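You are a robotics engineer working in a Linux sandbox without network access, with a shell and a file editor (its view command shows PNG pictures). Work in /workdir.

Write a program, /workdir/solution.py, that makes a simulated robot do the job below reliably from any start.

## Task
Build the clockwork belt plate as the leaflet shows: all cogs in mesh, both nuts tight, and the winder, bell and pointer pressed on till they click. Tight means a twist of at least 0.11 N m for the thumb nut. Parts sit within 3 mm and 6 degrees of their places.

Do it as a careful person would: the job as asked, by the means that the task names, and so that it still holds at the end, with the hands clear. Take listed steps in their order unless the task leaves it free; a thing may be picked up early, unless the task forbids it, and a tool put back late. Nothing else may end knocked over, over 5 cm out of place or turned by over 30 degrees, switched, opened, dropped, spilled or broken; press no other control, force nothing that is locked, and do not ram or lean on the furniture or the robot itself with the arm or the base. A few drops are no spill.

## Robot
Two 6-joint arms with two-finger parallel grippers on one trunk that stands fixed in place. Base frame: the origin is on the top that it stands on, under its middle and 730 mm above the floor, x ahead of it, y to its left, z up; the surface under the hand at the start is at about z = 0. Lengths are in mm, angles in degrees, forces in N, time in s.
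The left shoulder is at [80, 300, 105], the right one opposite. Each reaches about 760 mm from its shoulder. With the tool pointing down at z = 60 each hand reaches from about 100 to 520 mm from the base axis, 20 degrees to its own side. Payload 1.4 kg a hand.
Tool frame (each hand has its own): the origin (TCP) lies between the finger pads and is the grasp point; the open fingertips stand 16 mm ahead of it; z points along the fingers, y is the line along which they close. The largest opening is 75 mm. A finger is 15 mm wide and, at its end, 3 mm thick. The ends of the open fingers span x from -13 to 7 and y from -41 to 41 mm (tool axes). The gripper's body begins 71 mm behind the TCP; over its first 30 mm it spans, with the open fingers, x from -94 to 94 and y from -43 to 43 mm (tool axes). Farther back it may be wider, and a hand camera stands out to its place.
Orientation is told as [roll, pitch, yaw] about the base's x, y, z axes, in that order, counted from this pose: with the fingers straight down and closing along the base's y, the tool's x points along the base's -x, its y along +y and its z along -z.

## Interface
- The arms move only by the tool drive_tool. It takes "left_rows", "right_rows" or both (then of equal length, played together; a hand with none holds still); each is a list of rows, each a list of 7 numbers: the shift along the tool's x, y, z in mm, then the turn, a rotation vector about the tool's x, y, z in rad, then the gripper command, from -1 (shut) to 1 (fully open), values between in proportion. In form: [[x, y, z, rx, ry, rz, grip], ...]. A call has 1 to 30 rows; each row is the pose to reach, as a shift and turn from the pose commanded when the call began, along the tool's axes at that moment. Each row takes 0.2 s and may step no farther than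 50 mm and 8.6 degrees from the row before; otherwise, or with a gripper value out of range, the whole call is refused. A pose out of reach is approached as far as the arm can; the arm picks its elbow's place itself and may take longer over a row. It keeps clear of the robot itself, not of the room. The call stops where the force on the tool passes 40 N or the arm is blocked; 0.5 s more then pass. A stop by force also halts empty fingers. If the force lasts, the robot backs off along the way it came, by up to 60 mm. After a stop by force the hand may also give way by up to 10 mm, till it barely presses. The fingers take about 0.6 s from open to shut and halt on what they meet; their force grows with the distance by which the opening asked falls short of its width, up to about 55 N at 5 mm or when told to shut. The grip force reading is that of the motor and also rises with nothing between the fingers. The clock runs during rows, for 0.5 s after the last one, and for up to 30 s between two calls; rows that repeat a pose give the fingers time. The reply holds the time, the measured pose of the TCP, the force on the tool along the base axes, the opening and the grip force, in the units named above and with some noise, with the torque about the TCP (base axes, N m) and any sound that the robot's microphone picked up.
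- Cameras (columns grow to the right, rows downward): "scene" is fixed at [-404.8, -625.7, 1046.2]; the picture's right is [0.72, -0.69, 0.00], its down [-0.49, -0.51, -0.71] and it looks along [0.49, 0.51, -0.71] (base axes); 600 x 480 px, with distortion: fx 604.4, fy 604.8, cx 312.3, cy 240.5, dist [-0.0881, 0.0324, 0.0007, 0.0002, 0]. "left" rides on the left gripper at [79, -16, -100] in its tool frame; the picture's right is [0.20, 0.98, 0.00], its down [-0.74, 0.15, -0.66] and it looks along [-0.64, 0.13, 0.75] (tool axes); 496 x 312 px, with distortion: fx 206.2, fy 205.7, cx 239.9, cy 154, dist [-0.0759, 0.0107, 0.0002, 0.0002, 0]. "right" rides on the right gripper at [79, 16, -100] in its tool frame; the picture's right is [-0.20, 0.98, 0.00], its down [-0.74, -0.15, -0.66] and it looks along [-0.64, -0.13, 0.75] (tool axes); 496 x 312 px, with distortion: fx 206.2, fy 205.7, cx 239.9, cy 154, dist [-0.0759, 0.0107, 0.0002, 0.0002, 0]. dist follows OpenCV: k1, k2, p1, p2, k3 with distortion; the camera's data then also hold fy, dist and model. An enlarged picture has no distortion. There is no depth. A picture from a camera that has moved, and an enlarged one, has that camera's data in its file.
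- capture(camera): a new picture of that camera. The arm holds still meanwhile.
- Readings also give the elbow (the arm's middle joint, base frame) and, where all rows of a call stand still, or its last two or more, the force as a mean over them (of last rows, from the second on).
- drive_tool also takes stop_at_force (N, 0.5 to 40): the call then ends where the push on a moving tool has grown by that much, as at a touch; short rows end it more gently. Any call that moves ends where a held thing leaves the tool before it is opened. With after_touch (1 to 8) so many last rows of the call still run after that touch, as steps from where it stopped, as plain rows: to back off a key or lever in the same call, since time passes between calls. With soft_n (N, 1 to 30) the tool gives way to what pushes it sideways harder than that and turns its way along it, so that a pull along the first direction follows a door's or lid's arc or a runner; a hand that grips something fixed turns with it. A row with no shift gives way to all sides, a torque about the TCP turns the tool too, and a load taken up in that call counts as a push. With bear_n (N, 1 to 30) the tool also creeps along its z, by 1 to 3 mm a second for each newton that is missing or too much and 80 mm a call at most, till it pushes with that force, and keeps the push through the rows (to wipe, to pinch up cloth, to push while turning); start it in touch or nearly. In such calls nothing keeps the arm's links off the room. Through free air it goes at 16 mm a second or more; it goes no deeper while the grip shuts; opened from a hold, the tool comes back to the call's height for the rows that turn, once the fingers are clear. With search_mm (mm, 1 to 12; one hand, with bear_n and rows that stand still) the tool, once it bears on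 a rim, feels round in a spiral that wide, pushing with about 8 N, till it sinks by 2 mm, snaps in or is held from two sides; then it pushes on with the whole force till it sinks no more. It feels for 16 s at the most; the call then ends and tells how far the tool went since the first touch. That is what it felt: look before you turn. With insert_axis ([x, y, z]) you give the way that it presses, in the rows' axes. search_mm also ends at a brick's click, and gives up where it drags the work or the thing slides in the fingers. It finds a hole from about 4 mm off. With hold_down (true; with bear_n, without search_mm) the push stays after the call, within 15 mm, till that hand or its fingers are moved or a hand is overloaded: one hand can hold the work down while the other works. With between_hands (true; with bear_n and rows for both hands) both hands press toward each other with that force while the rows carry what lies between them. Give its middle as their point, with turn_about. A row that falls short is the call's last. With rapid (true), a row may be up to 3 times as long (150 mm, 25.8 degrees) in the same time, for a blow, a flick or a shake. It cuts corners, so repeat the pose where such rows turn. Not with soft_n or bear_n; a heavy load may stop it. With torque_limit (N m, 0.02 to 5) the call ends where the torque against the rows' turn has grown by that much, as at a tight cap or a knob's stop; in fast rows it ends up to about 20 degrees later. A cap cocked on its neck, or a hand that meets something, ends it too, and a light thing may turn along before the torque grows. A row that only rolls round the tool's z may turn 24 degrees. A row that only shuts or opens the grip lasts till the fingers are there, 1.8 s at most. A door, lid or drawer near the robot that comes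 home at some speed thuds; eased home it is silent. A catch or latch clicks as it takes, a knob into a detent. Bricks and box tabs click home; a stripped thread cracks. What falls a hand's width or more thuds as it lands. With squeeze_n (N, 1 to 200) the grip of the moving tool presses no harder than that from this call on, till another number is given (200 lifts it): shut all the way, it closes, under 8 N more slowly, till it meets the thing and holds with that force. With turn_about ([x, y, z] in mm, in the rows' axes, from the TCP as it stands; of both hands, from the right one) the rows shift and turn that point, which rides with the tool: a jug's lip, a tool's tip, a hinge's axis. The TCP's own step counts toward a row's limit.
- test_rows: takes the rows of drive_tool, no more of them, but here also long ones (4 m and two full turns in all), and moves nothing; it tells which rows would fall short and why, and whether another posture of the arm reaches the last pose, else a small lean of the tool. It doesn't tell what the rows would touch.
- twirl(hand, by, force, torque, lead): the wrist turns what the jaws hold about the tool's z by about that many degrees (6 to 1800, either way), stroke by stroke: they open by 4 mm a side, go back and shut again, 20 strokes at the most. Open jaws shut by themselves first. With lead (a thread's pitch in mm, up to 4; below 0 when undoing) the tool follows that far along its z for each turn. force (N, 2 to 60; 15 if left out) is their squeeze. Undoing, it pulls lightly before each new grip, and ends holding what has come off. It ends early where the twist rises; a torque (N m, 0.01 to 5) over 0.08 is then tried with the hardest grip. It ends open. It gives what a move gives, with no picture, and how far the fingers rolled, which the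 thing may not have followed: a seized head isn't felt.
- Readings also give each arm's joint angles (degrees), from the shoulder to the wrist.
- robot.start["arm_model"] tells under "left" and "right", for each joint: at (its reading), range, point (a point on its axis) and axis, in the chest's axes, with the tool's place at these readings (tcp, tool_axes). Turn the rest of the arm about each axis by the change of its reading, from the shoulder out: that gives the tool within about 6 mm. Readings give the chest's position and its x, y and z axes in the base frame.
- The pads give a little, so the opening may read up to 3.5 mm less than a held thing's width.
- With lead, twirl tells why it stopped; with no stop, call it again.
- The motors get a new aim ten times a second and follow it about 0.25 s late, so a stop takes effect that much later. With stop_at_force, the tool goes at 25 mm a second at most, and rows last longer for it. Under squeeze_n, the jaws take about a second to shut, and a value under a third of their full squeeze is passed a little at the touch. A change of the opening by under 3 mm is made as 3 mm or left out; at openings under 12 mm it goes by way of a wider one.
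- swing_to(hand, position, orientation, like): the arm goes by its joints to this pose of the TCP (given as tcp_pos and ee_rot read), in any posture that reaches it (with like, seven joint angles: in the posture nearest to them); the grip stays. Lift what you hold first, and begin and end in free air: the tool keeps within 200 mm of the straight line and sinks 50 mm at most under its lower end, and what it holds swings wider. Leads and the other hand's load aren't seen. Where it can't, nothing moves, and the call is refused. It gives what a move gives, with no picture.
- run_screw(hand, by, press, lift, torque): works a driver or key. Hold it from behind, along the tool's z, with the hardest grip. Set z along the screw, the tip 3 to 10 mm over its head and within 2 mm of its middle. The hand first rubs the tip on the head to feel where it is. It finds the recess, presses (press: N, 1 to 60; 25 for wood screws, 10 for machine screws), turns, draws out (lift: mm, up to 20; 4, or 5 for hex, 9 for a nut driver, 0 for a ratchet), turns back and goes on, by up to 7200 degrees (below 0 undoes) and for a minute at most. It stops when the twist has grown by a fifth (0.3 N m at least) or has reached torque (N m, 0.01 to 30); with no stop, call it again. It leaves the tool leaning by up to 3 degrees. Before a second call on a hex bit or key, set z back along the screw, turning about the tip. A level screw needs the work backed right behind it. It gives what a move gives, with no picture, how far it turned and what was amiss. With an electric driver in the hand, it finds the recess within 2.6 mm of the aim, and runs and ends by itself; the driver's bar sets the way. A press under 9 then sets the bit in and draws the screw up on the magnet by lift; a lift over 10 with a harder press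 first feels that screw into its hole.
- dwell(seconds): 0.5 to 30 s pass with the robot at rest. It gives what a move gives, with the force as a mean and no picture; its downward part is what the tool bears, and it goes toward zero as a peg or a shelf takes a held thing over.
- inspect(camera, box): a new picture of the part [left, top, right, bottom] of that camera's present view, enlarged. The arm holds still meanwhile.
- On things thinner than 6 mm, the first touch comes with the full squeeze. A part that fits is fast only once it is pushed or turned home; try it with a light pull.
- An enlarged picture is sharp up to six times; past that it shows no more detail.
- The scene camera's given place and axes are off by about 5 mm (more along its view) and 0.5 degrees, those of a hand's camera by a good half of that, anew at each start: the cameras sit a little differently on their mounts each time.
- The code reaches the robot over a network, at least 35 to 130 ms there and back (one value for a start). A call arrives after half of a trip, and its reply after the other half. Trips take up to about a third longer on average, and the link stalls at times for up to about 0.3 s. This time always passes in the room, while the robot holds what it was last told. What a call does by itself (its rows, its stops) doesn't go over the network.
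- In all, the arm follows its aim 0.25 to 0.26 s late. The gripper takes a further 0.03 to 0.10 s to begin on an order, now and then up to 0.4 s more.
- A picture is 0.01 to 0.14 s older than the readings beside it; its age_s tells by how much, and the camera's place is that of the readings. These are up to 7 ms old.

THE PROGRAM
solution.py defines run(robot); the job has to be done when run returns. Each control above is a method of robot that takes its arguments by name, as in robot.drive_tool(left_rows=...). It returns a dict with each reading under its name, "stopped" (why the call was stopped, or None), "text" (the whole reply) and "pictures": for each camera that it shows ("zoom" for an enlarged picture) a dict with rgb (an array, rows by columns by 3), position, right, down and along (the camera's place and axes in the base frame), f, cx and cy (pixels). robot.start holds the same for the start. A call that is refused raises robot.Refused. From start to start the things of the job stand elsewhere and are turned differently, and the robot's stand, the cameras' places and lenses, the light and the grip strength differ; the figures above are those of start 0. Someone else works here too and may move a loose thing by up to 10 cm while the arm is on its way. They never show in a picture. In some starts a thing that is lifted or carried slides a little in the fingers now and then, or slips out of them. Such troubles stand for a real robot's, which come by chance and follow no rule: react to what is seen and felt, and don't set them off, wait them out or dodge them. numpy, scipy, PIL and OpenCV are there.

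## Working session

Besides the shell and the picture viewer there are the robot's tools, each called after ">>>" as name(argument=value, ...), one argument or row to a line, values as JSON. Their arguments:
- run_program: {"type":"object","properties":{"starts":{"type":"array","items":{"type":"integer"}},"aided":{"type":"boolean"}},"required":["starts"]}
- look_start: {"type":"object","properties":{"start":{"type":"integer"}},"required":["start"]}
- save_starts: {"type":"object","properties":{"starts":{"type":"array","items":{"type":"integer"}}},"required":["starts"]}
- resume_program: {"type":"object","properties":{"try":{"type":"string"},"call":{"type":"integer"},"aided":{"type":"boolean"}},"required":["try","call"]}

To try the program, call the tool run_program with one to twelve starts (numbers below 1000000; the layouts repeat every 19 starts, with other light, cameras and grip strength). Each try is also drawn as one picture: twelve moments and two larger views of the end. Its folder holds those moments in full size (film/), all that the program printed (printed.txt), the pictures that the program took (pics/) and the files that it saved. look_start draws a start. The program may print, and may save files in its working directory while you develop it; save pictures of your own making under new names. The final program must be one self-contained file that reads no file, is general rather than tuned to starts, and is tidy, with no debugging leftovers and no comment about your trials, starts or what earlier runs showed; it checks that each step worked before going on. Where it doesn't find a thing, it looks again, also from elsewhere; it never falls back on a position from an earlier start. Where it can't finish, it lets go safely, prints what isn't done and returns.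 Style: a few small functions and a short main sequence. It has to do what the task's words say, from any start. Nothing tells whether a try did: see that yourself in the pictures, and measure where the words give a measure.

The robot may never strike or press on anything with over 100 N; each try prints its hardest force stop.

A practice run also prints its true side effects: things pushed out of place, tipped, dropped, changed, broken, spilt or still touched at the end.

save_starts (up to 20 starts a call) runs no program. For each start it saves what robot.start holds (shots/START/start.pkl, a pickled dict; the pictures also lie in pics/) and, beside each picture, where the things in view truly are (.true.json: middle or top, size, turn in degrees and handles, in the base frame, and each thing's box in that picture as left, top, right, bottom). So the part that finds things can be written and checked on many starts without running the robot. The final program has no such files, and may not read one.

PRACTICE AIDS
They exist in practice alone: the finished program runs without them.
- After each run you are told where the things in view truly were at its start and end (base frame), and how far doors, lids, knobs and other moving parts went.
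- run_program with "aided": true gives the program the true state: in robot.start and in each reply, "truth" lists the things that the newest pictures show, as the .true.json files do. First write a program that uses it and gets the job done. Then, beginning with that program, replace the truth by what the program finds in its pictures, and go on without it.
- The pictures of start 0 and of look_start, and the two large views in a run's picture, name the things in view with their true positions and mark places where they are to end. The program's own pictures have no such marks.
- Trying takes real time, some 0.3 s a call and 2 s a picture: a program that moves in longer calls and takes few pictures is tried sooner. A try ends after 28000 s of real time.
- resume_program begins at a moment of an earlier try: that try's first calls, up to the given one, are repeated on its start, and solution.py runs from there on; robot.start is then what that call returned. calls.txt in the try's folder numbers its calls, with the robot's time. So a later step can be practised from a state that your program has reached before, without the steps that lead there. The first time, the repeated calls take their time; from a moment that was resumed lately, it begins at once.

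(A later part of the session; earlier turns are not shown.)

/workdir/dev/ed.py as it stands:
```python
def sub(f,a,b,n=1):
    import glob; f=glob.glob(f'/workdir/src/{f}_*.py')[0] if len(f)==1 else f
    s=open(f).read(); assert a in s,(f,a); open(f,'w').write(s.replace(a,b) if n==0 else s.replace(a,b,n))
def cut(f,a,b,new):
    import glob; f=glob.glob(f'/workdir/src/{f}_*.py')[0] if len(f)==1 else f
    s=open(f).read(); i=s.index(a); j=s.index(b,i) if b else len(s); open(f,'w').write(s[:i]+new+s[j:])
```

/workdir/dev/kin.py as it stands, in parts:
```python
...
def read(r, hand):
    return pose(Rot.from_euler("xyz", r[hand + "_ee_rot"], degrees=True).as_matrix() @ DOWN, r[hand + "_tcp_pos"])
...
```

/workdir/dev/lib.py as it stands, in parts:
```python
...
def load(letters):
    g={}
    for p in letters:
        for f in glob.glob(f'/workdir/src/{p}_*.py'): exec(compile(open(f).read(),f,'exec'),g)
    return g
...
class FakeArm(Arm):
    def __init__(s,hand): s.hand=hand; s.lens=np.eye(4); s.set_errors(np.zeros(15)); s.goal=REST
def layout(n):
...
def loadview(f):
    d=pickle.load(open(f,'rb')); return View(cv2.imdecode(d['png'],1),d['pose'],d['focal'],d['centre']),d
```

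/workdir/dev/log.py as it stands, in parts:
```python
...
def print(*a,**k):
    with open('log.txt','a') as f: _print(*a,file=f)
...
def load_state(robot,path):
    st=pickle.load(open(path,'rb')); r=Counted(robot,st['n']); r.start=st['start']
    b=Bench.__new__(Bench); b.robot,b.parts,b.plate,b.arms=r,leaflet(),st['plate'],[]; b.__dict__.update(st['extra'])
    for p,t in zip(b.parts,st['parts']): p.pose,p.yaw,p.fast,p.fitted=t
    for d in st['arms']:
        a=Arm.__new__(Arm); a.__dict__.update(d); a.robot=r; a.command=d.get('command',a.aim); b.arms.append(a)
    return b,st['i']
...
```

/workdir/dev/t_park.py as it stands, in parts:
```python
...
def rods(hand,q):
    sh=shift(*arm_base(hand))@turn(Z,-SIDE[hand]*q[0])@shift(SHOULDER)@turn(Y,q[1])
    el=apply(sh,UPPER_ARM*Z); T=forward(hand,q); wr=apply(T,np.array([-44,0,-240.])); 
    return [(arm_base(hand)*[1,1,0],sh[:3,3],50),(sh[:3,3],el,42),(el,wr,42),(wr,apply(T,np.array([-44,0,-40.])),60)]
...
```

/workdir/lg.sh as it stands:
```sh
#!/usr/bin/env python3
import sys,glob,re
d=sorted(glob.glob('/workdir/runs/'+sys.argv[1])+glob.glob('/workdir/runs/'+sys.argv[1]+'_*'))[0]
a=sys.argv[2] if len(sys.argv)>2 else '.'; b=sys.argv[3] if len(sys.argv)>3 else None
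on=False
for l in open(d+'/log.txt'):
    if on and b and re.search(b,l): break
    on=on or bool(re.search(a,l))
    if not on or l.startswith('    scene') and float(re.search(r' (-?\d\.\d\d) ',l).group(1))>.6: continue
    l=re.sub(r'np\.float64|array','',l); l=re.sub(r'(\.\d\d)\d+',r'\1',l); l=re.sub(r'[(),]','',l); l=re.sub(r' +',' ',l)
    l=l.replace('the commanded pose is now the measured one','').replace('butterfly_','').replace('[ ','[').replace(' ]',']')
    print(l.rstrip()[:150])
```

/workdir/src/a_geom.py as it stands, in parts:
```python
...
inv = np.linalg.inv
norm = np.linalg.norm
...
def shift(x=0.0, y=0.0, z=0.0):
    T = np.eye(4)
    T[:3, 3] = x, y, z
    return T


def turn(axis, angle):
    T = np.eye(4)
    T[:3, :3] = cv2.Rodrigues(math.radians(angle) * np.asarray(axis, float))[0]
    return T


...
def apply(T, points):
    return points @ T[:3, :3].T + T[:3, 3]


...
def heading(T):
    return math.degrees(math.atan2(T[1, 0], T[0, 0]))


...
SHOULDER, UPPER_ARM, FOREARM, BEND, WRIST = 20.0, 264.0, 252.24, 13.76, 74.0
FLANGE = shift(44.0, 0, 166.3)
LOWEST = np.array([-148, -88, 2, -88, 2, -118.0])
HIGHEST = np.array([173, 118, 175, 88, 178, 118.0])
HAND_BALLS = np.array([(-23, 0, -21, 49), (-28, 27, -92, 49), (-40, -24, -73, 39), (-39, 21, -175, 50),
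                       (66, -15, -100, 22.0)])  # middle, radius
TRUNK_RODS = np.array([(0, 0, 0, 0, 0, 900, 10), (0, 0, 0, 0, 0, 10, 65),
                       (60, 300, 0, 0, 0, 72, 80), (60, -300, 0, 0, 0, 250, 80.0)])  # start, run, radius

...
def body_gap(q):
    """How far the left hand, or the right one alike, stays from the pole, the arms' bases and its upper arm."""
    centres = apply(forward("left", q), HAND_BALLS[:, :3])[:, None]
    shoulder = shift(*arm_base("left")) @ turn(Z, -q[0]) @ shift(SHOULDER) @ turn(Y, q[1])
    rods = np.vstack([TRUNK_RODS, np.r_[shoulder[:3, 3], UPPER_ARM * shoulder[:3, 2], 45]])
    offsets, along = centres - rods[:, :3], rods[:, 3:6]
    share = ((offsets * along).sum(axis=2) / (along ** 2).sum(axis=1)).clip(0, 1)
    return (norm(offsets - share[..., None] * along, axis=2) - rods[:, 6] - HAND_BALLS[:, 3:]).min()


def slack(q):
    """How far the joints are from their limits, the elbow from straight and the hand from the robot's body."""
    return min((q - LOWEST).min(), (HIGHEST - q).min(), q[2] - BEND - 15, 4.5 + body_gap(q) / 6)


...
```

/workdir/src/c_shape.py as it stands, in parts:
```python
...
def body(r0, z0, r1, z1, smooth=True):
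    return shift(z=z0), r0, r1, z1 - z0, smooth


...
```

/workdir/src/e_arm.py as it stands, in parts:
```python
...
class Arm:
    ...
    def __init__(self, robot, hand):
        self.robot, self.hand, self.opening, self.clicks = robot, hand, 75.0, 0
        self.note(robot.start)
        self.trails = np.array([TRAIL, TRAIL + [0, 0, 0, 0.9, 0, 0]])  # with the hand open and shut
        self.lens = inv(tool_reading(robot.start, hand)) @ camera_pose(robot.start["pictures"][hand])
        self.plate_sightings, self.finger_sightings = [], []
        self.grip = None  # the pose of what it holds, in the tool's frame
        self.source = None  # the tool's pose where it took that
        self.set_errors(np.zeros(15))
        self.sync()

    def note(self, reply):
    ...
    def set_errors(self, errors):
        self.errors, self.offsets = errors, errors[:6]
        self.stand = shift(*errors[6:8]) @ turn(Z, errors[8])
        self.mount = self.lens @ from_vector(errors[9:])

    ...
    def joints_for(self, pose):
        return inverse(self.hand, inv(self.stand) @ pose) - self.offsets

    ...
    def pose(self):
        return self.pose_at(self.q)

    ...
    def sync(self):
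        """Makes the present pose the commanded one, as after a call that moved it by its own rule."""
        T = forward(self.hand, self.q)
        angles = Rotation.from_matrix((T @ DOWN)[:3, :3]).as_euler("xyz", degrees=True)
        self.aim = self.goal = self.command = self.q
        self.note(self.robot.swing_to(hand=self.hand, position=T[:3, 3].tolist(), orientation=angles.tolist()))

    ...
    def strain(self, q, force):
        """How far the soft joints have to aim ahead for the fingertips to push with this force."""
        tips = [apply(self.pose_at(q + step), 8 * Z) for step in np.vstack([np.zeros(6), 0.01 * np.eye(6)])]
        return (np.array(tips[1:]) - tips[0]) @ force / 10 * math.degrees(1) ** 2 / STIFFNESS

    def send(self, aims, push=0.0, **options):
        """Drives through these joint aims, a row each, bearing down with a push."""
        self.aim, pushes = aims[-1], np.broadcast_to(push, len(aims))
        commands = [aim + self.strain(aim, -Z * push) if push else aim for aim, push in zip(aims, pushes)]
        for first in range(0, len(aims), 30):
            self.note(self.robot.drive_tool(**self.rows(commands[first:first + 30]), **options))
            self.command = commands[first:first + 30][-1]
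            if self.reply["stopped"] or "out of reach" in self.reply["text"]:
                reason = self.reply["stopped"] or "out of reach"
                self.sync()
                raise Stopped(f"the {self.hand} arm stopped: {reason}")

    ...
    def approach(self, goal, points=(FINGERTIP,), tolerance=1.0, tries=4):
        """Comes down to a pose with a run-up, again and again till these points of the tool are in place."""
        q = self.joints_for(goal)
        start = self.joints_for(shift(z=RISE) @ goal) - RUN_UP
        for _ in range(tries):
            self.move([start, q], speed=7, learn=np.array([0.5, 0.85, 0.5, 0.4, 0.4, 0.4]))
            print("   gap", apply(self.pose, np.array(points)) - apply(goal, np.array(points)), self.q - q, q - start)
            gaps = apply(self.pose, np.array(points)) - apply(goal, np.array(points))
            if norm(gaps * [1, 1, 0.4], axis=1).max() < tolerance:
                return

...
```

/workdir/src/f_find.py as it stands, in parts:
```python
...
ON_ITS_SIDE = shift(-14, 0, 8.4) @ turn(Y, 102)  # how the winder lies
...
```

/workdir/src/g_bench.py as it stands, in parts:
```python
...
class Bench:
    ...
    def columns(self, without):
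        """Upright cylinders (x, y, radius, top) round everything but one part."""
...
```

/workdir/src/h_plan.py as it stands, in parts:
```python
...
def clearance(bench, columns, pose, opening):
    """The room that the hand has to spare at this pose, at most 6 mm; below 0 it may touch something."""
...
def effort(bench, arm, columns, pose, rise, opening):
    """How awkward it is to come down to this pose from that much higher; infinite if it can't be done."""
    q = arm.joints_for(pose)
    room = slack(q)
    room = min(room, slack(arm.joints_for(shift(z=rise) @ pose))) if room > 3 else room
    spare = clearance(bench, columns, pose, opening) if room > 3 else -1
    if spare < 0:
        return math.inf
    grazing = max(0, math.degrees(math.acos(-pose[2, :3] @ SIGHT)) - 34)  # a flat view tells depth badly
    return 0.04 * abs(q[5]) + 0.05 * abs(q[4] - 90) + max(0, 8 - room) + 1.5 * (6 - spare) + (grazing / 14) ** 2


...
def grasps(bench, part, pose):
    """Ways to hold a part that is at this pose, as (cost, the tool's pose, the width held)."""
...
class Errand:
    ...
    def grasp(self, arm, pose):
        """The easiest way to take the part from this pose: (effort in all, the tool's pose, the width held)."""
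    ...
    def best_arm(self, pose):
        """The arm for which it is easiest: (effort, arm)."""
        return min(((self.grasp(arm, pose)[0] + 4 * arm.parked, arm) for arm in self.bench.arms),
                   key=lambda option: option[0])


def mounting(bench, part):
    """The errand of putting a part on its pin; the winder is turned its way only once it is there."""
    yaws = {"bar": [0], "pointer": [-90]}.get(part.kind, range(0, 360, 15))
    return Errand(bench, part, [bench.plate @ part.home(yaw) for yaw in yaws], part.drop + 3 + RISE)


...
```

```bash
cd /workdir && cat dev/selfc2.py dev/t_q.py dev/t_plan.py dev/t_search.py dev/r.py; ./lg.sh 026_start19 "== step 10" | grep -v "^ v0\|^ v1\|^ v2\|stroke\|twist" | head -50; python3 -c "
import pickle
s=pickle.load(open('shots/0/start.pkl','rb'))
for j in s['arm_model']['left']['joints'] if 'joints' in s['arm_model']['left'] else [s['arm_model']['left']]: print(j)
"
```

```text
exec(open('/workdir/dev/lib.py').read())
from scipy.optimize import minimize
D=[x for s in (0,7) for x in pickle.load(open(f'/workdir/runs/022_start{s}/reach.pkl','rb'))]
D=[(T,q,t) for T,q,t in D if 'joint' not in t]; bad=np.array(['body' in t for T,q,t in D])
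TT=np.array([forward('left',q) for T,q,t in D]); SH=np.array([shift(*arm_base("left")) @ turn(Z, -q[0]) @ shift(SHOULDER) @ turn(Y, q[1]) for T,q,t in D])
def model(x):
    balls=x[:20].reshape(5,4); rp,rf,hb,rb,ru=x[20:25]
    C=np.einsum('nij,bj->nbi',TT[:,:3,:3],balls[:,:3])+TT[:,None,:3,3]
    R=np.array([(0,0,0,0,0,900,rp),(0,0,0,0,0,10,rf),(60,300,0,0,0,hb,rb),(60,-300,0,0,0,250,78.)])
    R=np.concatenate([np.broadcast_to(R,(len(C),4,7)),np.c_[SH[:,:3,3],UPPER_ARM*SH[:,:3,2],np.full(len(C),ru)][:,None]],1)
    o=C[:,:,None]-R[:,None,:,:3]; al=R[:,None,:,3:6]; s=((o*al).sum(3)/(al**2).sum(3)).clip(0,1)
    return (norm(o-s[...,None]*al,axis=3)-R[:,None,:,6]-balls[None,:,None,3]).reshape(len(C),-1)
x0=np.r_[0,0,-5,30, -44,30,-85,50, -44,-30,-85,50, -44,0,-166,50, 79,-16,-100,22, 28,44,80,70,42.]
def loss(x,k):
    g=model(x).min(1); m=np.where(bad,g,-g)/k
    return np.log1p(np.logaddexp(0,m)).sum()+(((x-x0)/25)**2).sum()
x=x0
for k in 12,6,3: x=minimize(loss,x,args=(k,),method='BFGS',options=dict(maxiter=80)).x
print(x[:20].reshape(5,4).round(),x[20:].round()); g=model(x).min(1)
for m in (-10,-5,0,5,10,15,20): print(m,(bad&(g>m)).sum(),(~bad&(g<m)).sum())
for i in np.argsort(-g*bad)[:6]: print(g[i].round(),D[i][0][:3,3],D[i][1],D[i][2][70:150])
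from lib import *
def qs(run,hand,lo,hi):
    p0=json.load(open(f'../runs/{run}/pics/000_{hand}.json'))
    lens=shift(79,-16*SIDE[hand],-100); s=SIDE[hand]
    lens[:3,:3]=Rotation.from_matrix(np.column_stack([[.2*s,.98,0],[-.74,.15*s,-.66],[-.64,.13*s,.75]])).as_matrix()
    for f in sorted(glob.glob(f'../runs/{run}/pics/*_zoom.json')):
        n=int(f.split('/')[-1].split('_')[0])
        if lo<=n<=hi:
            d=json.load(open(f)); T=camera_pose(d)@inv(lens); q=inverse(hand,T); print(n,T[:3,3],q,'slack %.1f gap %.0f'%(slack(q),body_gap(q)))
qs(sys.argv[1],sys.argv[2],int(sys.argv[3]),int(sys.argv[4]))
exec(open('/workdir/dev/lib.py').read())
if __name__=='__main__':
  kinds=[a for a in sys.argv[1:] if not a.isdigit()]
  for n in [int(a) for a in sys.argv[1:] if a.isdigit()] or range(19):
    b=layout(n); out=[]; t0=time.time()
    for p in b.parts:
        if p.pose is not None and (not kinds or p.kind in kinds):
            def show(e,pose):
                c,a=e.best_arm(pose); s='%s%.0f'%(a.hand[0],c); h=None
                if c<99:
                    _,g,w=e.grasp(a,pose); h=e.target(a,inv(g)@pose,w)[1]; G=h@inv(pose)@g
                    if kinds: s+=' (w%.0f pick %s put %s yaw %.0f)'%(w,lean(g),lean(G),heading(h))
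                return c,s,h
            c,s,h=show(mounting(b,p),p.pose); s=p.kind[:3]+' '+s
            if c>=29:
                try:
                    a,e=plan_relay(b,p); c,s2,h=show(e,p.pose); s+=' relay '+s2+' + '+show(mounting(b,p),h)[1]
                except Trouble as e: s+=' FAIL '
            out.append(s)
        p.pose=None; p.yaw=-90*(p.kind=='pointer'); p.fitted=True
    print(n,'%.0fs'%(time.time()-t0),', '.join(out),flush=True)
exec(open('/workdir/dev/lib.py').read())
if __name__=='__main__':
  for run in sys.argv[1:]:
    n=int(run.split('start')[1]); v,d=loadview(f'/workdir/runs/{run}/mosaic.pkl'); tb=layout(n%19)
    b=layout(n%19); b.plate=b.board=d['plate']
    for p in b.parts: p.pose=None
    t=time.time(); cover(v,b.landmarks(),b.plate)
    search(b,v,b.parts,[apply(b.board,s) for s in grid(*SEARCH_AREA,90)])
    out=[]
    for p in b.parts:
        tr=[q for q in tb.parts if q.name==p.name and q.pose is not None]
        if p.pose is None: out.append(p.name+' NONE'); continue
        e=min([norm((centre(p,p.pose)-centre(q,q.pose))[:2]) for q in tr] or [999])
        if p.kind=='winder': e=min([norm((centre(p,p.pose)-apply(q.pose@inv(ON_ITS_SIDE),0*Z))[:2]) for q in tr] or [999])
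        if e>17 or tilt(p.pose)%102>5 and tilt(p.pose)<97: out.append('%s e%.0f z%.0f t%.0f'%(p.name,e,p.pose[2,3],tilt(p.pose)))
    print(run,'%.0fs'%(time.time()-t),out,flush=True)
def run(robot):
    bench,first=load_state(robot,'/workdir/runs/STATE')
    for i,part in list(enumerate(bench.parts))[first:LAST]:
        save_state(bench,i); install(bench,part)
    save_state(bench,LAST)
    for arm in bench.arms: arm.park()
== step 10 thumb nut: call 495 2048 s sim 749
thumb nut [119.78 -149.32 -0.1] left 3.84
 ! 496 drive_tool stopped in row 21 left hand: the arm was blocked arm near the robot's body;  ['stops so far: 1' "stopped in row 21 left hand: the ar
 ! 497 swing_to None ['stops so far: 1']
Setback: the left arm stopped: stopped in row 21 left hand: the arm was blocked arm near the robot's body; .
 ! 498 drive_tool None ['stops so far: 1']
 ! 499 drive_tool None ['stops so far: 1']
thumb nut [119.78 -149.32 -0.1] left 5.15
 ! 500 drive_tool None ['stops so far: 1']
 loose [119.45 -149.1 4.32] 4.32
 ! 503 drive_tool None ['stops so far: 1']
 ! 504 swing_to None ['stops so far: 1']
Setback: the left arm stopped: out of reach.
 ! 505 drive_tool None ['stops so far: 1']
 ! 506 drive_tool None ['stops so far: 1']
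thumb nut [119.45 -149.1 0.] left 4.17
 ! 507 drive_tool None ['stops so far: 1']
 loose [118.84 -147.57 4.22] 4.22
 ! 510 drive_tool None ['stops so far: 1']
 ! 511 swing_to None ['stops so far: 1']
Setback: the left arm stopped: out of reach.
 ! 512 drive_tool None ['stops so far: 1']
 ! 513 drive_tool None ['stops so far: 1']
thumb nut [118.84 -147.57 0.] left 3.98
 ! 514 drive_tool stopped in row 10 left hand: the arm was blocked arm near the robot's body;  ['stops so far: 2' "stopped in row 10 left hand: the ar
 ! 515 swing_to None ['stops so far: 2']
Setback: the left arm stopped: stopped in row 10 left hand: the arm was blocked arm near the robot's body; .
 ! 516 drive_tool None ['stops so far: 2']
 ! 517 drive_tool None ['stops so far: 2']
thumb nut [118.84 -147.57 0.] left 4.89
 ! 518 drive_tool None ['stops so far: 2']
 ! 519 swing_to None ['stops so far: 2']
Setback: the left arm stopped: out of reach.
FAILED thumb nut Traceback most recent call last:
 File "solution.py" line 1678 in run
 try: installbenchpart
 ~~~~~~~^^^^^^^^^^^^
 File "solution.py" line 1580 in install
 raise Troublef"the {part.name} could not be fitted"
<run_path>.Trouble: the thumb nut could not be fitted

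 ! 520 drive_tool None ['stops so far: 2']
 ! 521 drive_tool None ['stops so far: 2']
== step 11 thumb nut: call 521 2108 s sim 789
thumb nut [513.39 171.25 8.68] left 2.89
 ! 522 drive_tool None ['stops so far: 2']
 loose [514.88 169.77 7.1] -1.90
 ! 525 drive_tool None ['stops so far: 2']
 gap [[-1.23 0.03 8.81]] [0.14 -0.97 -0.3 0.9 0.3 0.24] [0.7 -0.45 5.16 -4.71 1.5 1.2]
 ! 526 drive_tool None ['stops so far: 2']
{'at': [0.65, 24.81, 0.0, 76.89, 78.29, 89.47, 0.89], 'range': [[-148.0, 173.0], [-88.0, 118.0], [0.0, 0.0], [2.0, 175.0], [-88.0, 88.0], [2.0, 178.0], [-118.0, 118.0]], 'point': [[60.0, 300.0, -40.9], [80.0, 299.7, 0.0], [80.0, 299.7, 0.0], [190.8, 298.5, 239.7], [442.8, 295.6, 248.8], [482.3, 295.2, 174.8], [442.9, 295.3, 139.5]], 'axis': [[0.0, 0.0, -1.0], [0.0113, 0.9999, 0.0], [0.0, 0.0, 0.0], [0.0113, 0.9999, 0.0], [0.0113, 0.9999, 0.0], [0.9999, -0.0113, 0.0003], [-0.0002, 0.0093, 1.0]], 'slides': [False, False, False, False, False, False, False], 'tcp': [398.9, 293.9, 8.5], 'tool_axes': [[-1.0, -0.0043, -0.0002], [-0.0043, 0.9999, -0.0093], [0.0002, -0.0093, -1.0]]}
```

```bash
cd /workdir && cp -r src src_old4 && ./lg.sh 026_start27 "== step 3" "== step 4" | head -40; ./lg.sh 026_start26 . | grep -E "^ scene|^ loose|Setback|== step" | head -70
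```

```text
== step 3 gold double cog: call 193 975 s sim 320
 v056_plate 0.53 [302.63 54.2 -0.97 -0.02 0.02 0.51] 1126
 scene gold double cog 0.48 [179. 263.64 5.88] 17.4
 scene silver bell 0.55 [457. 346.73 8.91] 1.0
 scene black pillar 0.58 [177.61 265. 5.2] 14.9
 v057_loose_gold_double_cog 0.17 [70.85 338.12 0.34] 3.8
 v058_loose_gold_double_cog 0.72 [175.97 266.96 8.28] 17.4
gold double cog [175.97 266.96 8.28] left 18.63
 v059_loose_gold_double_cog 0.70 [176.43 267.56 4.83] 16.9
 v060_loose_middle_silver_cog 0.59 [176.51 267.54 4.88] 17.8
 loose [175.94 267.8 5.69] -0.81
Setback: there is no way to take the gold double cog.
gold double cog [175.94 267.8 6.5] left inf
Setback: there is no way to bring the gold double cog within reach.
 v061_plate 0.53 [302.63 54.21 -0.98 -0.02 0.02 0.51] 1126
 scene gold double cog 0.48 [178.94 263.66 5.88] 17.2
 scene silver bell 0.55 [456.94 346.69 9.] 0.9
 scene black pillar 0.57 [177.66 264.89 5.2] 14.9
 v062_loose_gold_double_cog 0.73 [175.63 266.75 8.33] 16.9
gold double cog [175.63 266.75 8.33] left 21.08
 v063_loose_gold_double_cog 0.70 [176.37 267.88 4.69] 16.6
 v064_loose_middle_silver_cog 0.62 [174.03 267.75 8.08] 10.0
 loose [176.24 268.35 4.68] -1.61
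Setback: there is no way to take the gold double cog.
gold double cog [176.24 268.35 6.29] left inf
Setback: there is no way to bring the gold double cog within reach.
 v065_plate 0.53 [302.63 54.22 -0.97 -0.02 0.02 0.51] 1126
 scene gold double cog 0.48 [178.92 263.66 5.87] 17.1
 scene silver bell 0.55 [456.84 346.67 9.03] 1.0
 scene black pillar 0.58 [177.69 265.05 5.2] 15.0
 v066_loose_gold_double_cog 0.74 [176.36 266.66 6.8] 17.1
gold double cog [176.36 266.66 6.8] left 23.20
 v067_loose_gold_double_cog 0.69 [176.65 267.23 4.6] 16.8
 v068_loose_middle_silver_cog 0.61 [174.9 267.17 7.] 11.0
 loose [175.73 267.67 5.7] -0.74
Setback: there is no way to take the gold double cog.
FAILED gold double cog Traceback most recent call last:
 File "solution.py" line 1678 in run
 try: installbenchpart
 ~~~~~~~^^^^^^^^^^^^
== step 0 cream collar: call 2 2 s sim 2
 scene gold double cog 0.59 [463.81 255.45 20.29] 25.3
 scene single copper cog 0.53 [455.95 138.63 22.63] 23.1
 scene middle silver cog 0.52 [467.17 89.29 16.59] 24.2
 scene silver bell 0.51 [466.34 -40.03 24.96] 26.2
 scene black pillar 0.40 [207.54 349.54 8.65] 1.9
 scene black pillar 0.40 [207.54 349.54 8.65] 1.9
 loose [392.47 497.87 10.45] 1.84
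== step 1 large gold cog: call 67 453 s sim 118
 loose [296.09 23.85 10.91] 1.91
== step 2 copper double cog: call 95 571 s sim 165
 loose [115.35 54.71 2.32] 2.31
Setback: the left arm stopped: stopped in row 5 left hand: the held thing left the tool; .
 scene gold double cog 0.59 [297.06 360.49 9.68] 0.6
 scene single copper cog 0.54 [457.16 180.36 21.97] 22.7
 scene middle silver cog 0.54 [466. 110.47 17.3] 23.6
 scene silver bell 0.57 [473.44 -29.63 16.36] 24.0
 scene black pillar 0.23 [131.28 342.18 -0.33] 0.9
 scene black pillar 0.23 [131.28 342.18 -0.33] 0.9
 loose [145.42 47.24 8.14] 2.22
== step 3 gold double cog: call 142 788 s sim 258
 loose [296.6 364.46 8.63] -0.36
== step 4 middle silver cog: call 166 892 s sim 296
Setback: the middle silver cog is not where it was.
 scene single copper cog 0.55 [456.13 180.93 22.65] 22.8
 scene middle silver cog 0.55 [467.05 111.39 16.58] 23.8
 scene middle silver cog 0.57 [467.42 60.58 16.62] 25.4
 scene silver bell 0.57 [473.23 -29.68 16.47] 24.1
 scene black pillar 0.38 [141.07 344.02 1.98] 19.8
 scene black pillar 0.38 [141.07 344.02 1.98] 19.8
Setback: the middle silver cog is not where it was.
 scene single copper cog 0.52 [456.24 218.52 22.73] 22.4
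 scene middle silver cog 0.55 [466.49 148.34 17.26] 23.1
 scene silver bell 0.56 [473.33 -29.6 16.4] 24.2
 scene black pillar 0.21 [128.21 441.69 -0.15] 2.6
 scene black pillar 0.21 [128.21 441.69 -0.15] 2.6
Setback: the middle silver cog is not where it was.
 scene single copper cog 0.53 [457.1 176.08 21.97] 22.5
 scene silver bell 0.57 [473.41 -29.49 16.35] 24.1
 scene black pillar 0.42 [207.58 349.48 8.69] 1.9
 scene black pillar 0.42 [207.58 349.48 8.69] 1.9
Setback: the middle silver cog is not where it was.
 scene single copper cog 0.55 [456.12 182.09 22.63] 22.9
 scene middle silver cog 0.53 [466.92 251.82 17.1] 22.8
 scene middle silver cog 0.54 [465.98 120.36 17.28] 23.5
 scene middle silver cog 0.57 [465.38 56.46 17.98] 25.5
 scene middle silver cog 0.51 [217.91 366.6 8.94] 0.5
 scene silver bell 0.57 [473.18 -29.7 16.49] 24.1
 scene black pillar 0.31 [-3.14 61.29 -0.39] 1.1
 scene black pillar 0.31 [-3.14 61.29 -0.39] 1.1
 loose [216.31 367.33 10.02] 1.01
== step 5 single copper cog: call 269 1396 s sim 532
Setback: the single copper cog is not where it was.
 scene single copper cog 0.54 [457.11 176.57 21.95] 22.5
 scene single copper cog 0.53 [456.27 115.35 22.45] 23.2
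 scene silver bell 0.57 [473.31 -29.59 16.42] 24.1
 scene black pillar 0.34 [-3.1 61.54 -0.39] 1.5
 scene black pillar 0.34 [-3.1 61.54 -0.39] 1.5
Setback: the single copper cog is not where it was.
 scene single copper cog 0.55 [456.45 180. 22.64] 22.7
 scene single copper cog 0.51 [455.91 112.04 22.64] 23.0
 scene single copper cog 0.44 [455.41 -14.71 24.28] 21.5
 scene silver bell 0.57 [474.36 -29. 15.77] 24.0
 scene black pillar 0.36 [139.61 339.78 2.18] 20.3
 scene black pillar 0.36 [139.61 339.78 2.18] 20.3
 loose [279.93 542.46 12.01] 3.00
 loose [281.38 540.39 12.05] 3.04
 loose [281.14 540.55 11.78] 2.77
== step 6 small silver cog: call 410 1868 s sim 778
 loose [317.4 -68.97 9.74] 0.74
```

```bash
cd /workdir && cat > dev/t8.py <<'E'
exec(open('/workdir/dev/lib.py').read())
import os
st=pickle.load(open('/workdir/runs/026_start27/state03.pkl','rb'))
b=layout(8); b.plate=st['plate']; b.board=st['extra']['board']
for p,t in zip(b.parts,st['parts']): p.pose,p.yaw,p.fast,p.fitted=t
arm=b.arms[0]; arm.set_errors(st['arms'][0]['errors']); print(arm.errors)
v,d=loadview('/workdir/runs/026_start27/v059_loose_gold_double_cog.pkl'); p=b.parts[3]; p.pose=shift(z=1.6)@d['found']; print(p.pose)
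for q in b.parts: print(q.name, None if q.pose is None else q.pose[:3,3])
e=mounting(b,p); out=[]
for c,g,w in grasps(b,p,p.pose):
    q=arm.joints_for(g); out.append((min(slack(q),slack(arm.joints_for(shift(z=22)@g))),clearance(b,e.columns,g,w+12),body_gap(q),c,*q))
out=np.array(out); print(out[np.argsort(-out[:,0])][:25])
E
python3 dev/t8.py
```

```text
[ -0.07   0.12  -0.1   -0.69   0.92  -2.15 -22.66   1.18   0.27  -0.72   0.8    1.57  -0.09   0.03   0.1 ]
[[  0.07  -0.95  -0.29 176.43]
 [  1.     0.07  -0.01 267.56]
 [  0.04  -0.29   0.96   6.43]
 [  0.     0.     0.     1.  ]]
cream collar [332.97  61.22  19.01]
large gold cog [286.6  110.83  19.72]
copper double cog [333.23 104.63  20.36]
gold double cog [176.43 267.56   6.43]
middle silver cog [246.11 222.81   9.04]
single copper cog [383.67 364.87   9.21]
small silver cog [ 409.81 -248.95    8.97]
black pillar [241.29 383.29   8.6 ]
black pillar [  90.13 -110.46   -0.52]
bridge bar [437.35  54.18  18.98]
thumb nut [301.9  284.79   8.72]
thumb nut [ 478.15 -136.98    8.62]
butterfly winder [ 232.94 -214.34   17.66]
silver bell None
red pointer [ 283.02 -276.03    8.81]
[[  8.27   6.    22.65   1.6   -0.72 -22.16 142.2   58.3   82.96  26.16]
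 [  6.74   6.    13.46   1.6    6.77 -19.82 140.33  58.76  87.08  19.14]
 [  6.33   6.    10.98   0.8    3.15 -31.29 146.23  55.93  86.91  30.55]
 [  6.21   6.    10.24   1.6   -8.17 -25.13 144.73  57.88  78.94  33.33]
 [  5.42   6.     5.53   1.6   57.73 -20.78 148.13  58.53 113.06 -31.11]
 [  5.33   6.     4.96   1.6   14.26 -18.08 139.18  59.14  91.21  12.21]
 [  4.64   6.     0.81   0.8   52.98 -30.94 150.7   57.37 108.29 -38.77]
 [  4.58   6.     0.47   0.8    9.5  -29.06 144.84  55.87  89.85  21.94]
 [  4.49   6.    -0.09   0.8   -3.02 -34.16 148.1   56.17  84.07  39.39]
 [  4.31   6.    -1.13   0.     8.7  -40.33 150.06  54.33  92.32  35.9 ]
 [  4.23   6.    -1.61   1.6   50.76 -18.49 144.98  58.7  110.05 -23.37]
 [  3.87   6.    -3.79   1.6  -15.55 -28.82 147.79  57.67  75.09  40.73]
 [  3.71   6.    -4.72   1.6   21.72 -16.91 138.81  59.37  95.31   5.31]
 [  3.5    6.    -6.03   0.    45.76 -40.44 152.78  56.89 101.62 -47.83]
 [  3.31   6.    -7.15   0.8   47.27 -28.55 148.38  56.72 106.22 -29.51]
 [  3.03   6.    -8.81   1.6   64.56 -24.1  151.68  58.74 115.7  -39.19]
 [  2.92   6.    -9.48   1.6   43.65 -17.05 142.38  59.   106.72 -15.92]
 [  2.77   6.   -10.39   1.6   21.36 -55.29 155.4   56.8   82.1  -56.88]
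 [  2.76   6.   -10.45   0.    41.83 -38.52 151.43  55.49 100.81 -36.76]
 [  2.75   6.   -10.5    0.     4.38 -42.59 151.16  55.3   91.08  46.76]
 [  2.72   6.   -10.7    0.8   33.65 -47.92 153.71  55.63  93.08 -45.53]
 [  2.65   6.   -11.11   0.    13.35 -38.57 149.25  53.69  93.64  25.36]
 [  2.64   6.   -11.17   0.8   15.93 -27.44 143.99  55.91  92.83  13.47]
 [  2.61   6.   -11.34   1.6   29.12 -16.33 139.23  59.41  99.3   -1.65]
 [  2.48   6.   -12.14   0.8   -8.91 -37.72 150.35  56.74  81.4   48.57]]
```

```bash
cd /workdir && cat > dev/p1.py <<'E'
exec(open('/workdir/dev/ed.py').read())
# reach
sub('a','LOWEST = np.array([-148, -88, 2, -88, 2, -118.0])','LOWEST = np.array([-148, -88, BEND + 14, -88, 2, -118.0])  # with the elbow short of straight')
sub('a','(60, -300, 0, 0, 0, 250, 80.0)])','(60, -300, 0, 0, 0, 250, 125.0)])')
sub('a','''    """How far the left hand, or the right one alike, stays from the pole, the arms' bases and its upper arm."""''',
'''    """How far the left hand and forearm, or the right ones alike, stay from the rest of the robot."""''')
sub('a','''    return (norm(offsets - share[..., None] * along, axis=2) - rods[:, 6] - HAND_BALLS[:, 3:]).min()''',
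'''    forearm = apply(shoulder @ shift(z=UPPER_ARM) @ turn(Y, q[2] - BEND), np.outer([0.25, 0.5, 0.75, 1], FOREARM * Z))
    return min((norm(offsets - share[..., None] * along, axis=2) - rods[:, 6] - HAND_BALLS[:, 3:]).min(),
               norm(forearm[:, :2], axis=1).min() - 85)''')
sub('a','''    """How far the joints are from their limits, the elbow from straight and the hand from the robot's body."""
    return min((q - LOWEST).min(), (HIGHEST - q).min(), q[2] - BEND - 15, 4.5 + body_gap(q) / 6)''',
'''    """How far the joints are from their limits and the arm from the robot's body."""
    return min((q - LOWEST).min(), (HIGHEST - q).min(), 4.5 + body_gap(q) / 6)''')
sub('e','''        commands = [aim + self.strain(aim, -Z * push) if push else aim for aim, push in zip(aims, pushes)]
''','''        commands = [aim + self.strain(aim, -Z * push) if push else aim for aim, push in zip(aims, pushes)]
        commands = np.clip(commands, LOWEST + 0.5, HIGHEST - 0.5)
''')
sub('e','''self.robot, self.hand, self.opening, self.clicks = robot, hand, 75.0, 0''','''self.robot, self.hand, self.opening, self.clicks, self.stops = robot, hand, 75.0, 0, 0''')
sub('e','''                self.sync()
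                raise Stopped''','''                self.stops += 1
                self.sync()
                raise Stopped''')
sub('e','''            print("   gap", apply(self.pose, np.array(points)) - apply(goal, np.array(points)), self.q - q, q - start)
''','''            print("   gap", apply(self.pose, np.array(points)) - apply(goal, np.array(points)), self.q - q, q)
''')
sub('h','''    return 0.04 * abs(q[5]) + 0.05 * abs(q[4] - 90) + max(0, 8 - room) + 1.5 * (6 - spare) + (grazing / 14) ** 2''',
'''    posture = 0.04 * abs(q[5]) + 0.05 * abs(q[4] - 90) + 0.25 * max(0, 55 - q[2])
    return posture + max(0, 8 - room) + 1.5 * (6 - spare) + (grazing / 14) ** 2''')
sub('h','''self.grasp(arm, pose)[0] + 4 * arm.parked, arm)''','''self.grasp(arm, pose)[0] + 4 * arm.parked + 3 * min(arm.stops, 3), arm)''')
E
python3 dev/p1.py && timeout 570 python3 dev/t_plan.py 0 1 2 3 4 5 6 7 8 9 > /tmp/p0.txt & cd /workdir; sleep 1; timeout 570 python3 dev/t_plan.py 10 11 12 13 14 15 16 17 18 > /tmp/p1.txt; wait; cat /tmp/p0.txt /tmp/p1.txt
```

```text
Traceback (most recent call last):
  File "/workdir/dev/t_plan.py", line 14, in <module>
    c,s,h=show(mounting(b,p),p.pose); s=p.kind[:3]+' '+s
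          ~~~~^^^^^^^^^^^^^^^^^^^^^^
  File "/workdir/dev/t_plan.py", line 9, in show
    c,a=e.best_arm(pose); s='%s%.0f'%(a.hand[0],c); h=None
        ~~~~~~~~~~^^^^^^
  File "/workdir/src/h_plan.py", line 113, in best_arm
    return min(((self.grasp(arm, pose)[0] + 4 * arm.parked + 3 * min(arm.stops, 3), arm) for arm in self.bench.arms),
  File "/workdir/src/h_plan.py", line 113, in <genexpr>
    return min(((self.grasp(arm, pose)[0] + 4 * arm.parked + 3 * min(arm.stops, 3), arm) for arm in self.bench.arms),
                                                                     ^^^^^^^^^
AttributeError: 'FakeArm' object has no attribute 'stops'
Traceback (most recent call last):
  File "/workdir/dev/t_plan.py", line 14, in <module>
    c,s,h=show(mounting(b,p),p.pose); s=p.kind[:3]+' '+s
          ~~~~^^^^^^^^^^^^^^^^^^^^^^
  File "/workdir/dev/t_plan.py", line 9, in show
    c,a=e.best_arm(pose); s='%s%.0f'%(a.hand[0],c); h=None
        ~~~~~~~~~~^^^^^^
  File "/workdir/src/h_plan.py", line 113, in best_arm
    return min(((self.grasp(arm, pose)[0] + 4 * arm.parked + 3 * min(arm.stops, 3), arm) for arm in self.bench.arms),
  File "/workdir/src/h_plan.py", line 113, in <genexpr>
    return min(((self.grasp(arm, pose)[0] + 4 * arm.parked + 3 * min(arm.stops, 3), arm) for arm in self.bench.arms),
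                                                                     ^^^^^^^^^
AttributeError: 'FakeArm' object has no attribute 'stops'
```

```bash
cd /workdir && sed -i 's/s.goal=REST$/s.goal=REST; s.stops=0/' dev/lib.py && sed -i "s/a.command=d.get('command',a.aim);/a.command=d.get('command',a.aim); a.stops=d.get('stops',0); a.trails=d.get('trails',np.array([TRAIL,TRAIL+[0,0,0,.9,0,0]]));/" dev/log.py && (timeout 570 python3 dev/t_plan.py 0 1 2 3 4 5 6 7 8 9 > /tmp/p0.txt & timeout 570 python3 dev/t_plan.py 10 11 12 13 14 15 16 17 18 > /tmp/p1.txt; wait); cat /tmp/p0.txt /tmp/p1.txt
```

```text
0 4s col l7, cog r8, cog r12, cog l6, cog l5, cog l4, cog r4, pil l5, pil l10, bar l13, nut l7, nut r8, bel l5, poi r9
1 4s col l6, cog r8, cog r12, cog l6, cog l6, cog l4, cog r5, pil l5, pil r6, bar l13, nut l6, nut r8, win r20, bel l6, poi r9
2 4s col l6, cog l4, cog l5, cog l4, cog l4, cog l6, cog l4, pil l5, pil l5, bar l15, nut l6, nut l7, win l18, bel l5, poi l11
3 12s col l5, cog l6, cog l6, cog l5, cog l4, cog l4, cog r9, pil l5, pil r9, bar l13, nut l6, nut l7, win linf relay r10 + l20, bel l4, poi r7
4 4s col l6, cog r8, cog r13, cog l6, cog l5, cog l4, cog r5, pil l5, pil r6, bar l13, nut l7, nut r15, win l25, bel l5, poi r10
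5 14s col l6, cog l20, cog l4, cog l4, cog l6, cog l4, cog l4, pil l11, pil r12, bar l13, nut l6, nut r14, win linf relay r6 + l24, bel l4, poi r6
6 15s col l8, cog r5, cog r6, cog l8, cog r6, cog l8, cog r5, pil l6, pil r5, bar r15, nut r11, win linf relay r10 + r19, bel r12, poi r8
7 13s col l6, cog l5, cog l4, cog l5, cog l4, cog l5, pil l5, pil r12, bar l14, nut l4, nut l4, win linf relay r9 + l20, bel l4, poi l7
8 5s col r8, cog r8, cog l6, cog l8, cog l5, cog l4, cog r5, pil l5, pil r6, bar l13, nut l4, nut r10, win r26, bel l5, poi r11
9 14s col l5, cog l6, cog l4, cog l4, cog l4, cog l4, cog r6, pil l7, pil l6, bar l13, nut l6, nut l9, win linf relay r9 + l20, bel l4, poi l12
10 14s col l8, cog l18, cog l4, cog l4, cog l8, cog l4, cog r7, pil l5, pil l6, bar l13, nut l12, nut r14, win linf relay l7 + l20, bel l6, poi l8
11 11s col l9, cog l6, cog l6, cog l5, cog l5, cog r4, pil l5, pil r9, bar l13, nut l4, nut r8, win linf relay r8 + l19, bel l5, poi r6
12 4s col l7, cog r8, cog r13, cog l8, cog l5, cog l4, cog r4, pil l5, pil l9, bar l13, nut l6, nut r9, win r24, bel l6, poi r12
13 13s col l12, cog r4, cog r4, cog r4, cog r4, cog r12, cog r4, pil r6, pil r5, bar r14, nut r9, nut r8, win linf relay r6 + l23, bel r6, poi r9
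14 49s col l7, cog l7, cog r17, cog l5, cog l5, cog l4, cog r6, pil l5, pil r9, bar l13, nut l4, nut r10, win linf FAIL , bel l5, poi r6
15 6s col l9, cog r5, cog r6, cog l8, cog r5, cog l8, cog r4, pil r9, pil r6, bar r15, nut l7, nut r4, win r27, bel l7, poi r8
16 13s col l13, cog r8, cog l7, cog l6, cog l5, cog l4, cog r4, pil l8, pil l8, bar l13, nut l4, nut r7, win linf relay r7 + l19, bel l5, poi r9
17 13s col r9, cog r8, cog l9, cog l6, cog l5, cog l4, cog r5, pil l9, pil r7, bar l13, nut l5, nut r7, win linf relay l9 + r22, bel l5, poi r19
18 14s col r12, cog r12, cog l6, cog l5, cog l5, cog l4, cog r6, pil l6, pil l6, bar l13, nut l4, nut r10, win linf relay r10 + l21, bel l5, poi r6
```

```bash
cd /workdir && cat > dev/t14.py <<'E'
exec(open('/workdir/dev/lib.py').read())
for n in range(19):
  b=layout(n); p=b.parts[12]
  if p.pose is None: continue
  for o in b.parts[:12]: o.pose=None; o.yaw=0; o.fitted=True
  cols=b.columns(p); line=''
  for arm in b.arms:
    out=[]
    for c,g,w in grasps(b,p,p.pose):
        q=arm.joints_for(g); out.append((effort(b,arm,cols,g,22,w+12),min(slack(q),slack(arm.joints_for(shift(z=22)@g))),clearance(b,cols,g,w+12),body_gap(q),w,*q))
    out=np.array(out); line+=' %s: %d ok, best %.0f'%(arm.hand,(out[:,0]<99).sum(),out[:,0].min())
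    if n==14: print(out[np.argsort(-out[:,1])][:8])
  print(n,p.pose[:3,3],round(heading(p.pose@inv(ON_ITS_SIDE))),line)
E
python3 dev/t14.py
```

```text
1 [ 494.31 -147.67   17.4 ] -162  left: 4 ok, best 7 right: 41 ok, best 1
2 [365.42 -84.87  17.4 ] 122  left: 39 ok, best 1 right: 76 ok, best 3
3 [ 474.31 -126.08   17.4 ] -25  left: 1 ok, best 13 right: 15 ok, best 2
4 [462.38 -83.52  17.4 ] 75  left: 24 ok, best 4 right: 14 ok, best 2
5 [ 259.62 -151.26   17.4 ] -123  left: 16 ok, best 3 right: 56 ok, best 1
6 [ 451.31 -196.21   17.4 ] -66  left: 0 ok, best inf right: 49 ok, best 3
7 [413.  -78.   17.4] -90  left: 7 ok, best 3 right: 68 ok, best 2
8 [ 274.47 -203.64   17.4 ] -153  left: 7 ok, best 4 right: 55 ok, best 0
9 [465.57 -89.82  17.4 ] -53  left: 4 ok, best 5 right: 45 ok, best 3
10 [506.24 208.98  17.4 ] -112  left: 43 ok, best 3 right: 0 ok, best inf
11 [ 474.43 -227.18   17.4 ] 41  left: 0 ok, best inf right: 17 ok, best 1
12 [427.62 -55.48  17.4 ] -105  left: 19 ok, best 3 right: 42 ok, best 2
13 [ 491.64 -307.43   17.4 ] -28  left: 0 ok, best inf right: 15 ok, best 1
[[    inf  -14.     -1.    161.91   39.5    44.84   75.67   13.76   66.26  104.34   28.73]
 [    inf  -14.     -1.    148.6    39.5    42.68   76.12   13.76   78.78   96.39   29.04]
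 [    inf  -28.82   -1.    178.59   39.5    46.87   76.3    13.76   79.09   97.2  -146.82]
 [    inf  -29.21   -1.    194.46   39.5    49.12   78.34   13.76   64.65  106.07 -147.21]
 [    inf  -33.43   -1.     50.42   39.5    37.53   85.65   13.76  119.91   73.87   18.73]
 [    inf  -35.63   -1.     48.09   39.5    37.37   86.45   13.76  122.12   73.04   17.76]
 [    inf  -41.51   -1.     81.15   39.5    39.69   80.83   13.76  124.23   72.51 -159.51]
 [    inf  -42.67   -1.     74.76   39.5    39.39   81.5    13.76  126.59   71.68 -160.67]]
[[    inf   35.1    -1.    187.72   39.5    19.47   41.43   73.86   40.55  104.6    29.33]
 [    inf    2.53   -1.    158.53   39.5    16.6    59.45   39.17   70.02   96.38   28.96]
 [    inf  -26.94   -1.    223.26   39.5    25.48   31.23  100.86   25.31  106.99 -144.94]
 [    inf  -27.44   -1.    207.06   39.5    22.26   38.19   81.87   49.26   97.46 -145.44]
 [    inf  -35.03   -1.     46.82   39.5    10.22   84.67   13.76  121.17   74.7    17.69]
 [    inf  -37.04   -1.     44.81   39.5    10.03   85.66   13.76  123.2    73.94   16.73]
 [    inf  -42.22   -1.     74.14   39.5    12.82   78.56   13.76  126.71   73.05 -160.22]
 [    inf  -43.4    -1.     68.33   39.5    12.45   79.44   13.76  128.88   72.31 -161.4 ]]
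14 [ 523.36 -146.85    8.4 ] -13  left: 0 ok, best inf right: 0 ok, best inf
15 [ 474.57 -304.64   17.4 ] -118  left: 0 ok, best inf right: 72 ok, best 2
16 [ 262.05 -297.78   17.4 ] -5  left: 0 ok, best inf right: 36 ok, best 0
17 [492.17  84.19  17.4 ] -9  left: 10 ok, best 2 right: 1 ok, best 14
18 [381.   -71.88  17.4 ] -60  left: 5 ok, best 2 right: 64 ok, best 3
```

```bash
cd /workdir && ls runs/026_start26/pics | head -8; ls runs/026_start26/pics | wc -l; cat runs/026_start26/pics/$(ls runs/026_start26/pics | grep json | sed -n 60p); echo; for d in runs/02[1-8]_*; do echo -n "$d: "; grep -B8 "^    errors" $d/log.txt | grep -E "_plate|errors" | awk '{ if ($1=="errors") printf "%s | ", $2; else printf "%s ", $2 }'; echo; done
```

```text
000_left.json
000_left.png
000_right.json
000_right.png
000_scene.json
000_scene.png
007_zoom.json
007_zoom.png
1062
{"position": [168.4, 261.4, 187.9], "right": [0.009, 0.9997, -0.0228], "down": [0.7473, 0.0084, 0.6644], "along": [0.6644, -0.023, -0.747], "f": 657.0, "cx": 264.3, "cy": 275.6, "age_s": 0.028}
runs/021_start16: 0.71 0.74 0.73 0.65 0.71 right | 
runs/021_start4: 0.72 0.75 0.77 0.66 0.75 right | 
runs/021_start9: 0.82 0.76 0.85 0.76 0.80 left | 
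runs/022_start0: 
runs/022_start7: 
runs/023_start0: 0.85 0.75 0.85 0.78 0.78 left | 0.30 0.44 0.68 0.61 0.66 right | 
runs/023_start1: 0.68 0.78 0.73 0.68 0.69 right | 0.72 0.72 0.74 0.71 0.67 left | 
runs/023_start10: 0.80 0.74 0.85 0.78 0.78 left | 
runs/023_start14: 0.63 0.70 0.68 0.64 0.65 right | 0.69 0.71 0.68 0.72 0.67 0.67 left | 
runs/023_start16: 0.72 0.73 0.73 0.65 0.73 right | 
runs/023_start18: 0.85 0.76 0.82 0.79 0.79 left | 
runs/023_start3: 0.69 0.79 0.71 0.70 0.72 right | 0.80 0.75 0.76 0.73 0.75 left | 
runs/023_start7: 0.78 0.77 0.84 0.79 0.83 left | 0.34 0.09 0.43 0.42 0.70 right | 
runs/024_start10: 
runs/025_start1: 
runs/025_start10: 
runs/025_start5: 
runs/026_start19: 0.81 0.72 0.78 0.76 0.73 left | 0.34 0.80 0.83 0.66 0.71 right | 
runs/026_start21: 0.79 0.79 0.83 0.75 0.78 left | 0.63 0.67 0.71 0.61 0.73 right | 
runs/026_start22: 0.83 0.75 0.84 0.78 0.82 left | 0.58 0.64 0.67 0.62 0.68 right | 
runs/026_start24: 0.79 0.72 0.74 0.73 0.78 left | 0.21 0.58 0.61 0.55 0.59 right | 
runs/026_start25: 0.25 0.71 0.79 0.75 0.78 left | 0.75 0.81 0.84 0.72 0.78 right | 
runs/026_start26: 0.77 0.72 0.83 0.71 0.78 left | 
runs/026_start27: 0.26 0.69 0.72 0.59 0.65 right | 0.66 0.69 0.77 0.72 0.70 left | 
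runs/026_start29: 0.84 0.76 0.85 0.78 0.80 left | 
runs/026_start31: 0.70 0.72 0.82 0.74 0.74 left | 0.79 0.67 0.77 0.74 0.68 0.73 right | 
runs/026_start32: 0.44 0.73 0.85 0.70 0.76 left | 0.78 0.77 0.83 0.73 0.78 right | 
runs/026_start33: 0.78 0.70 0.81 0.73 0.75 left | 0.67 0.72 0.70 0.65 0.68 right | 
runs/026_start34: 0.71 0.72 0.83 0.68 0.74 right | 0.66 0.74 0.74 0.71 0.72 left | 
runs/027_start0: 0.84 0.75 0.86 0.77 0.79 left | 0.64 0.72 0.59 0.68 right | 
runs/027_start1: 0.70 0.74 0.74 0.71 0.66 left | 0.68 0.75 0.74 0.67 0.71 right | 
runs/027_start15: 
runs/027_start16: 0.80 0.73 0.83 0.77 0.76 left | 0.52 0.56 0.55 0.39 0.55 right | 
runs/027_start18: 0.85 0.76 0.85 0.79 0.78 left | 
runs/027_start4: 0.70 0.74 0.75 0.68 0.74 right | 0.78 0.76 0.84 0.80 0.81 left | 
runs/027_start6: 0.72 0.77 0.75 0.62 0.75 right | 0.29 0.65 0.64 0.57 0.61 left | 
runs/027_start9: 0.81 0.74 0.84 0.77 0.81 left | 
runs/028_start0: 0.84 0.73 0.86 0.78 0.79 left | 0.38 0.53 0.71 0.60 0.68 right | 
runs/028_start1: 0.70 0.72 0.75 0.71 0.67 left | 0.66 0.75 0.72 0.64 0.71 right | 
runs/028_start15: 0.73 0.76 0.82 0.69 0.76 right | 
runs/028_start16: 0.81 0.73 0.83 0.76 0.75 left | 0.60 0.38 0.68 0.61 0.66 right | 
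runs/028_start18: 0.85 0.74 0.82 0.78 0.78 left | 
runs/028_start4: 0.70 0.76 0.78 0.66 0.76 right | 
runs/028_start6: 0.69 0.74 0.78 0.62 0.73 right | 0.19 0.67 0.72 0.64 0.68 left | 
runs/028_start9: 0.81 0.76 0.84 0.77 0.81 left | grep: runs/022_start0/log.txt: No such file or directory
grep: runs/022_start7/log.txt: No such file or directory
grep: runs/025_start1/log.txt: No such file or directory
grep: runs/025_start10/log.txt: No such file or directory
grep: runs/025_start5/log.txt: No such file or directory
```

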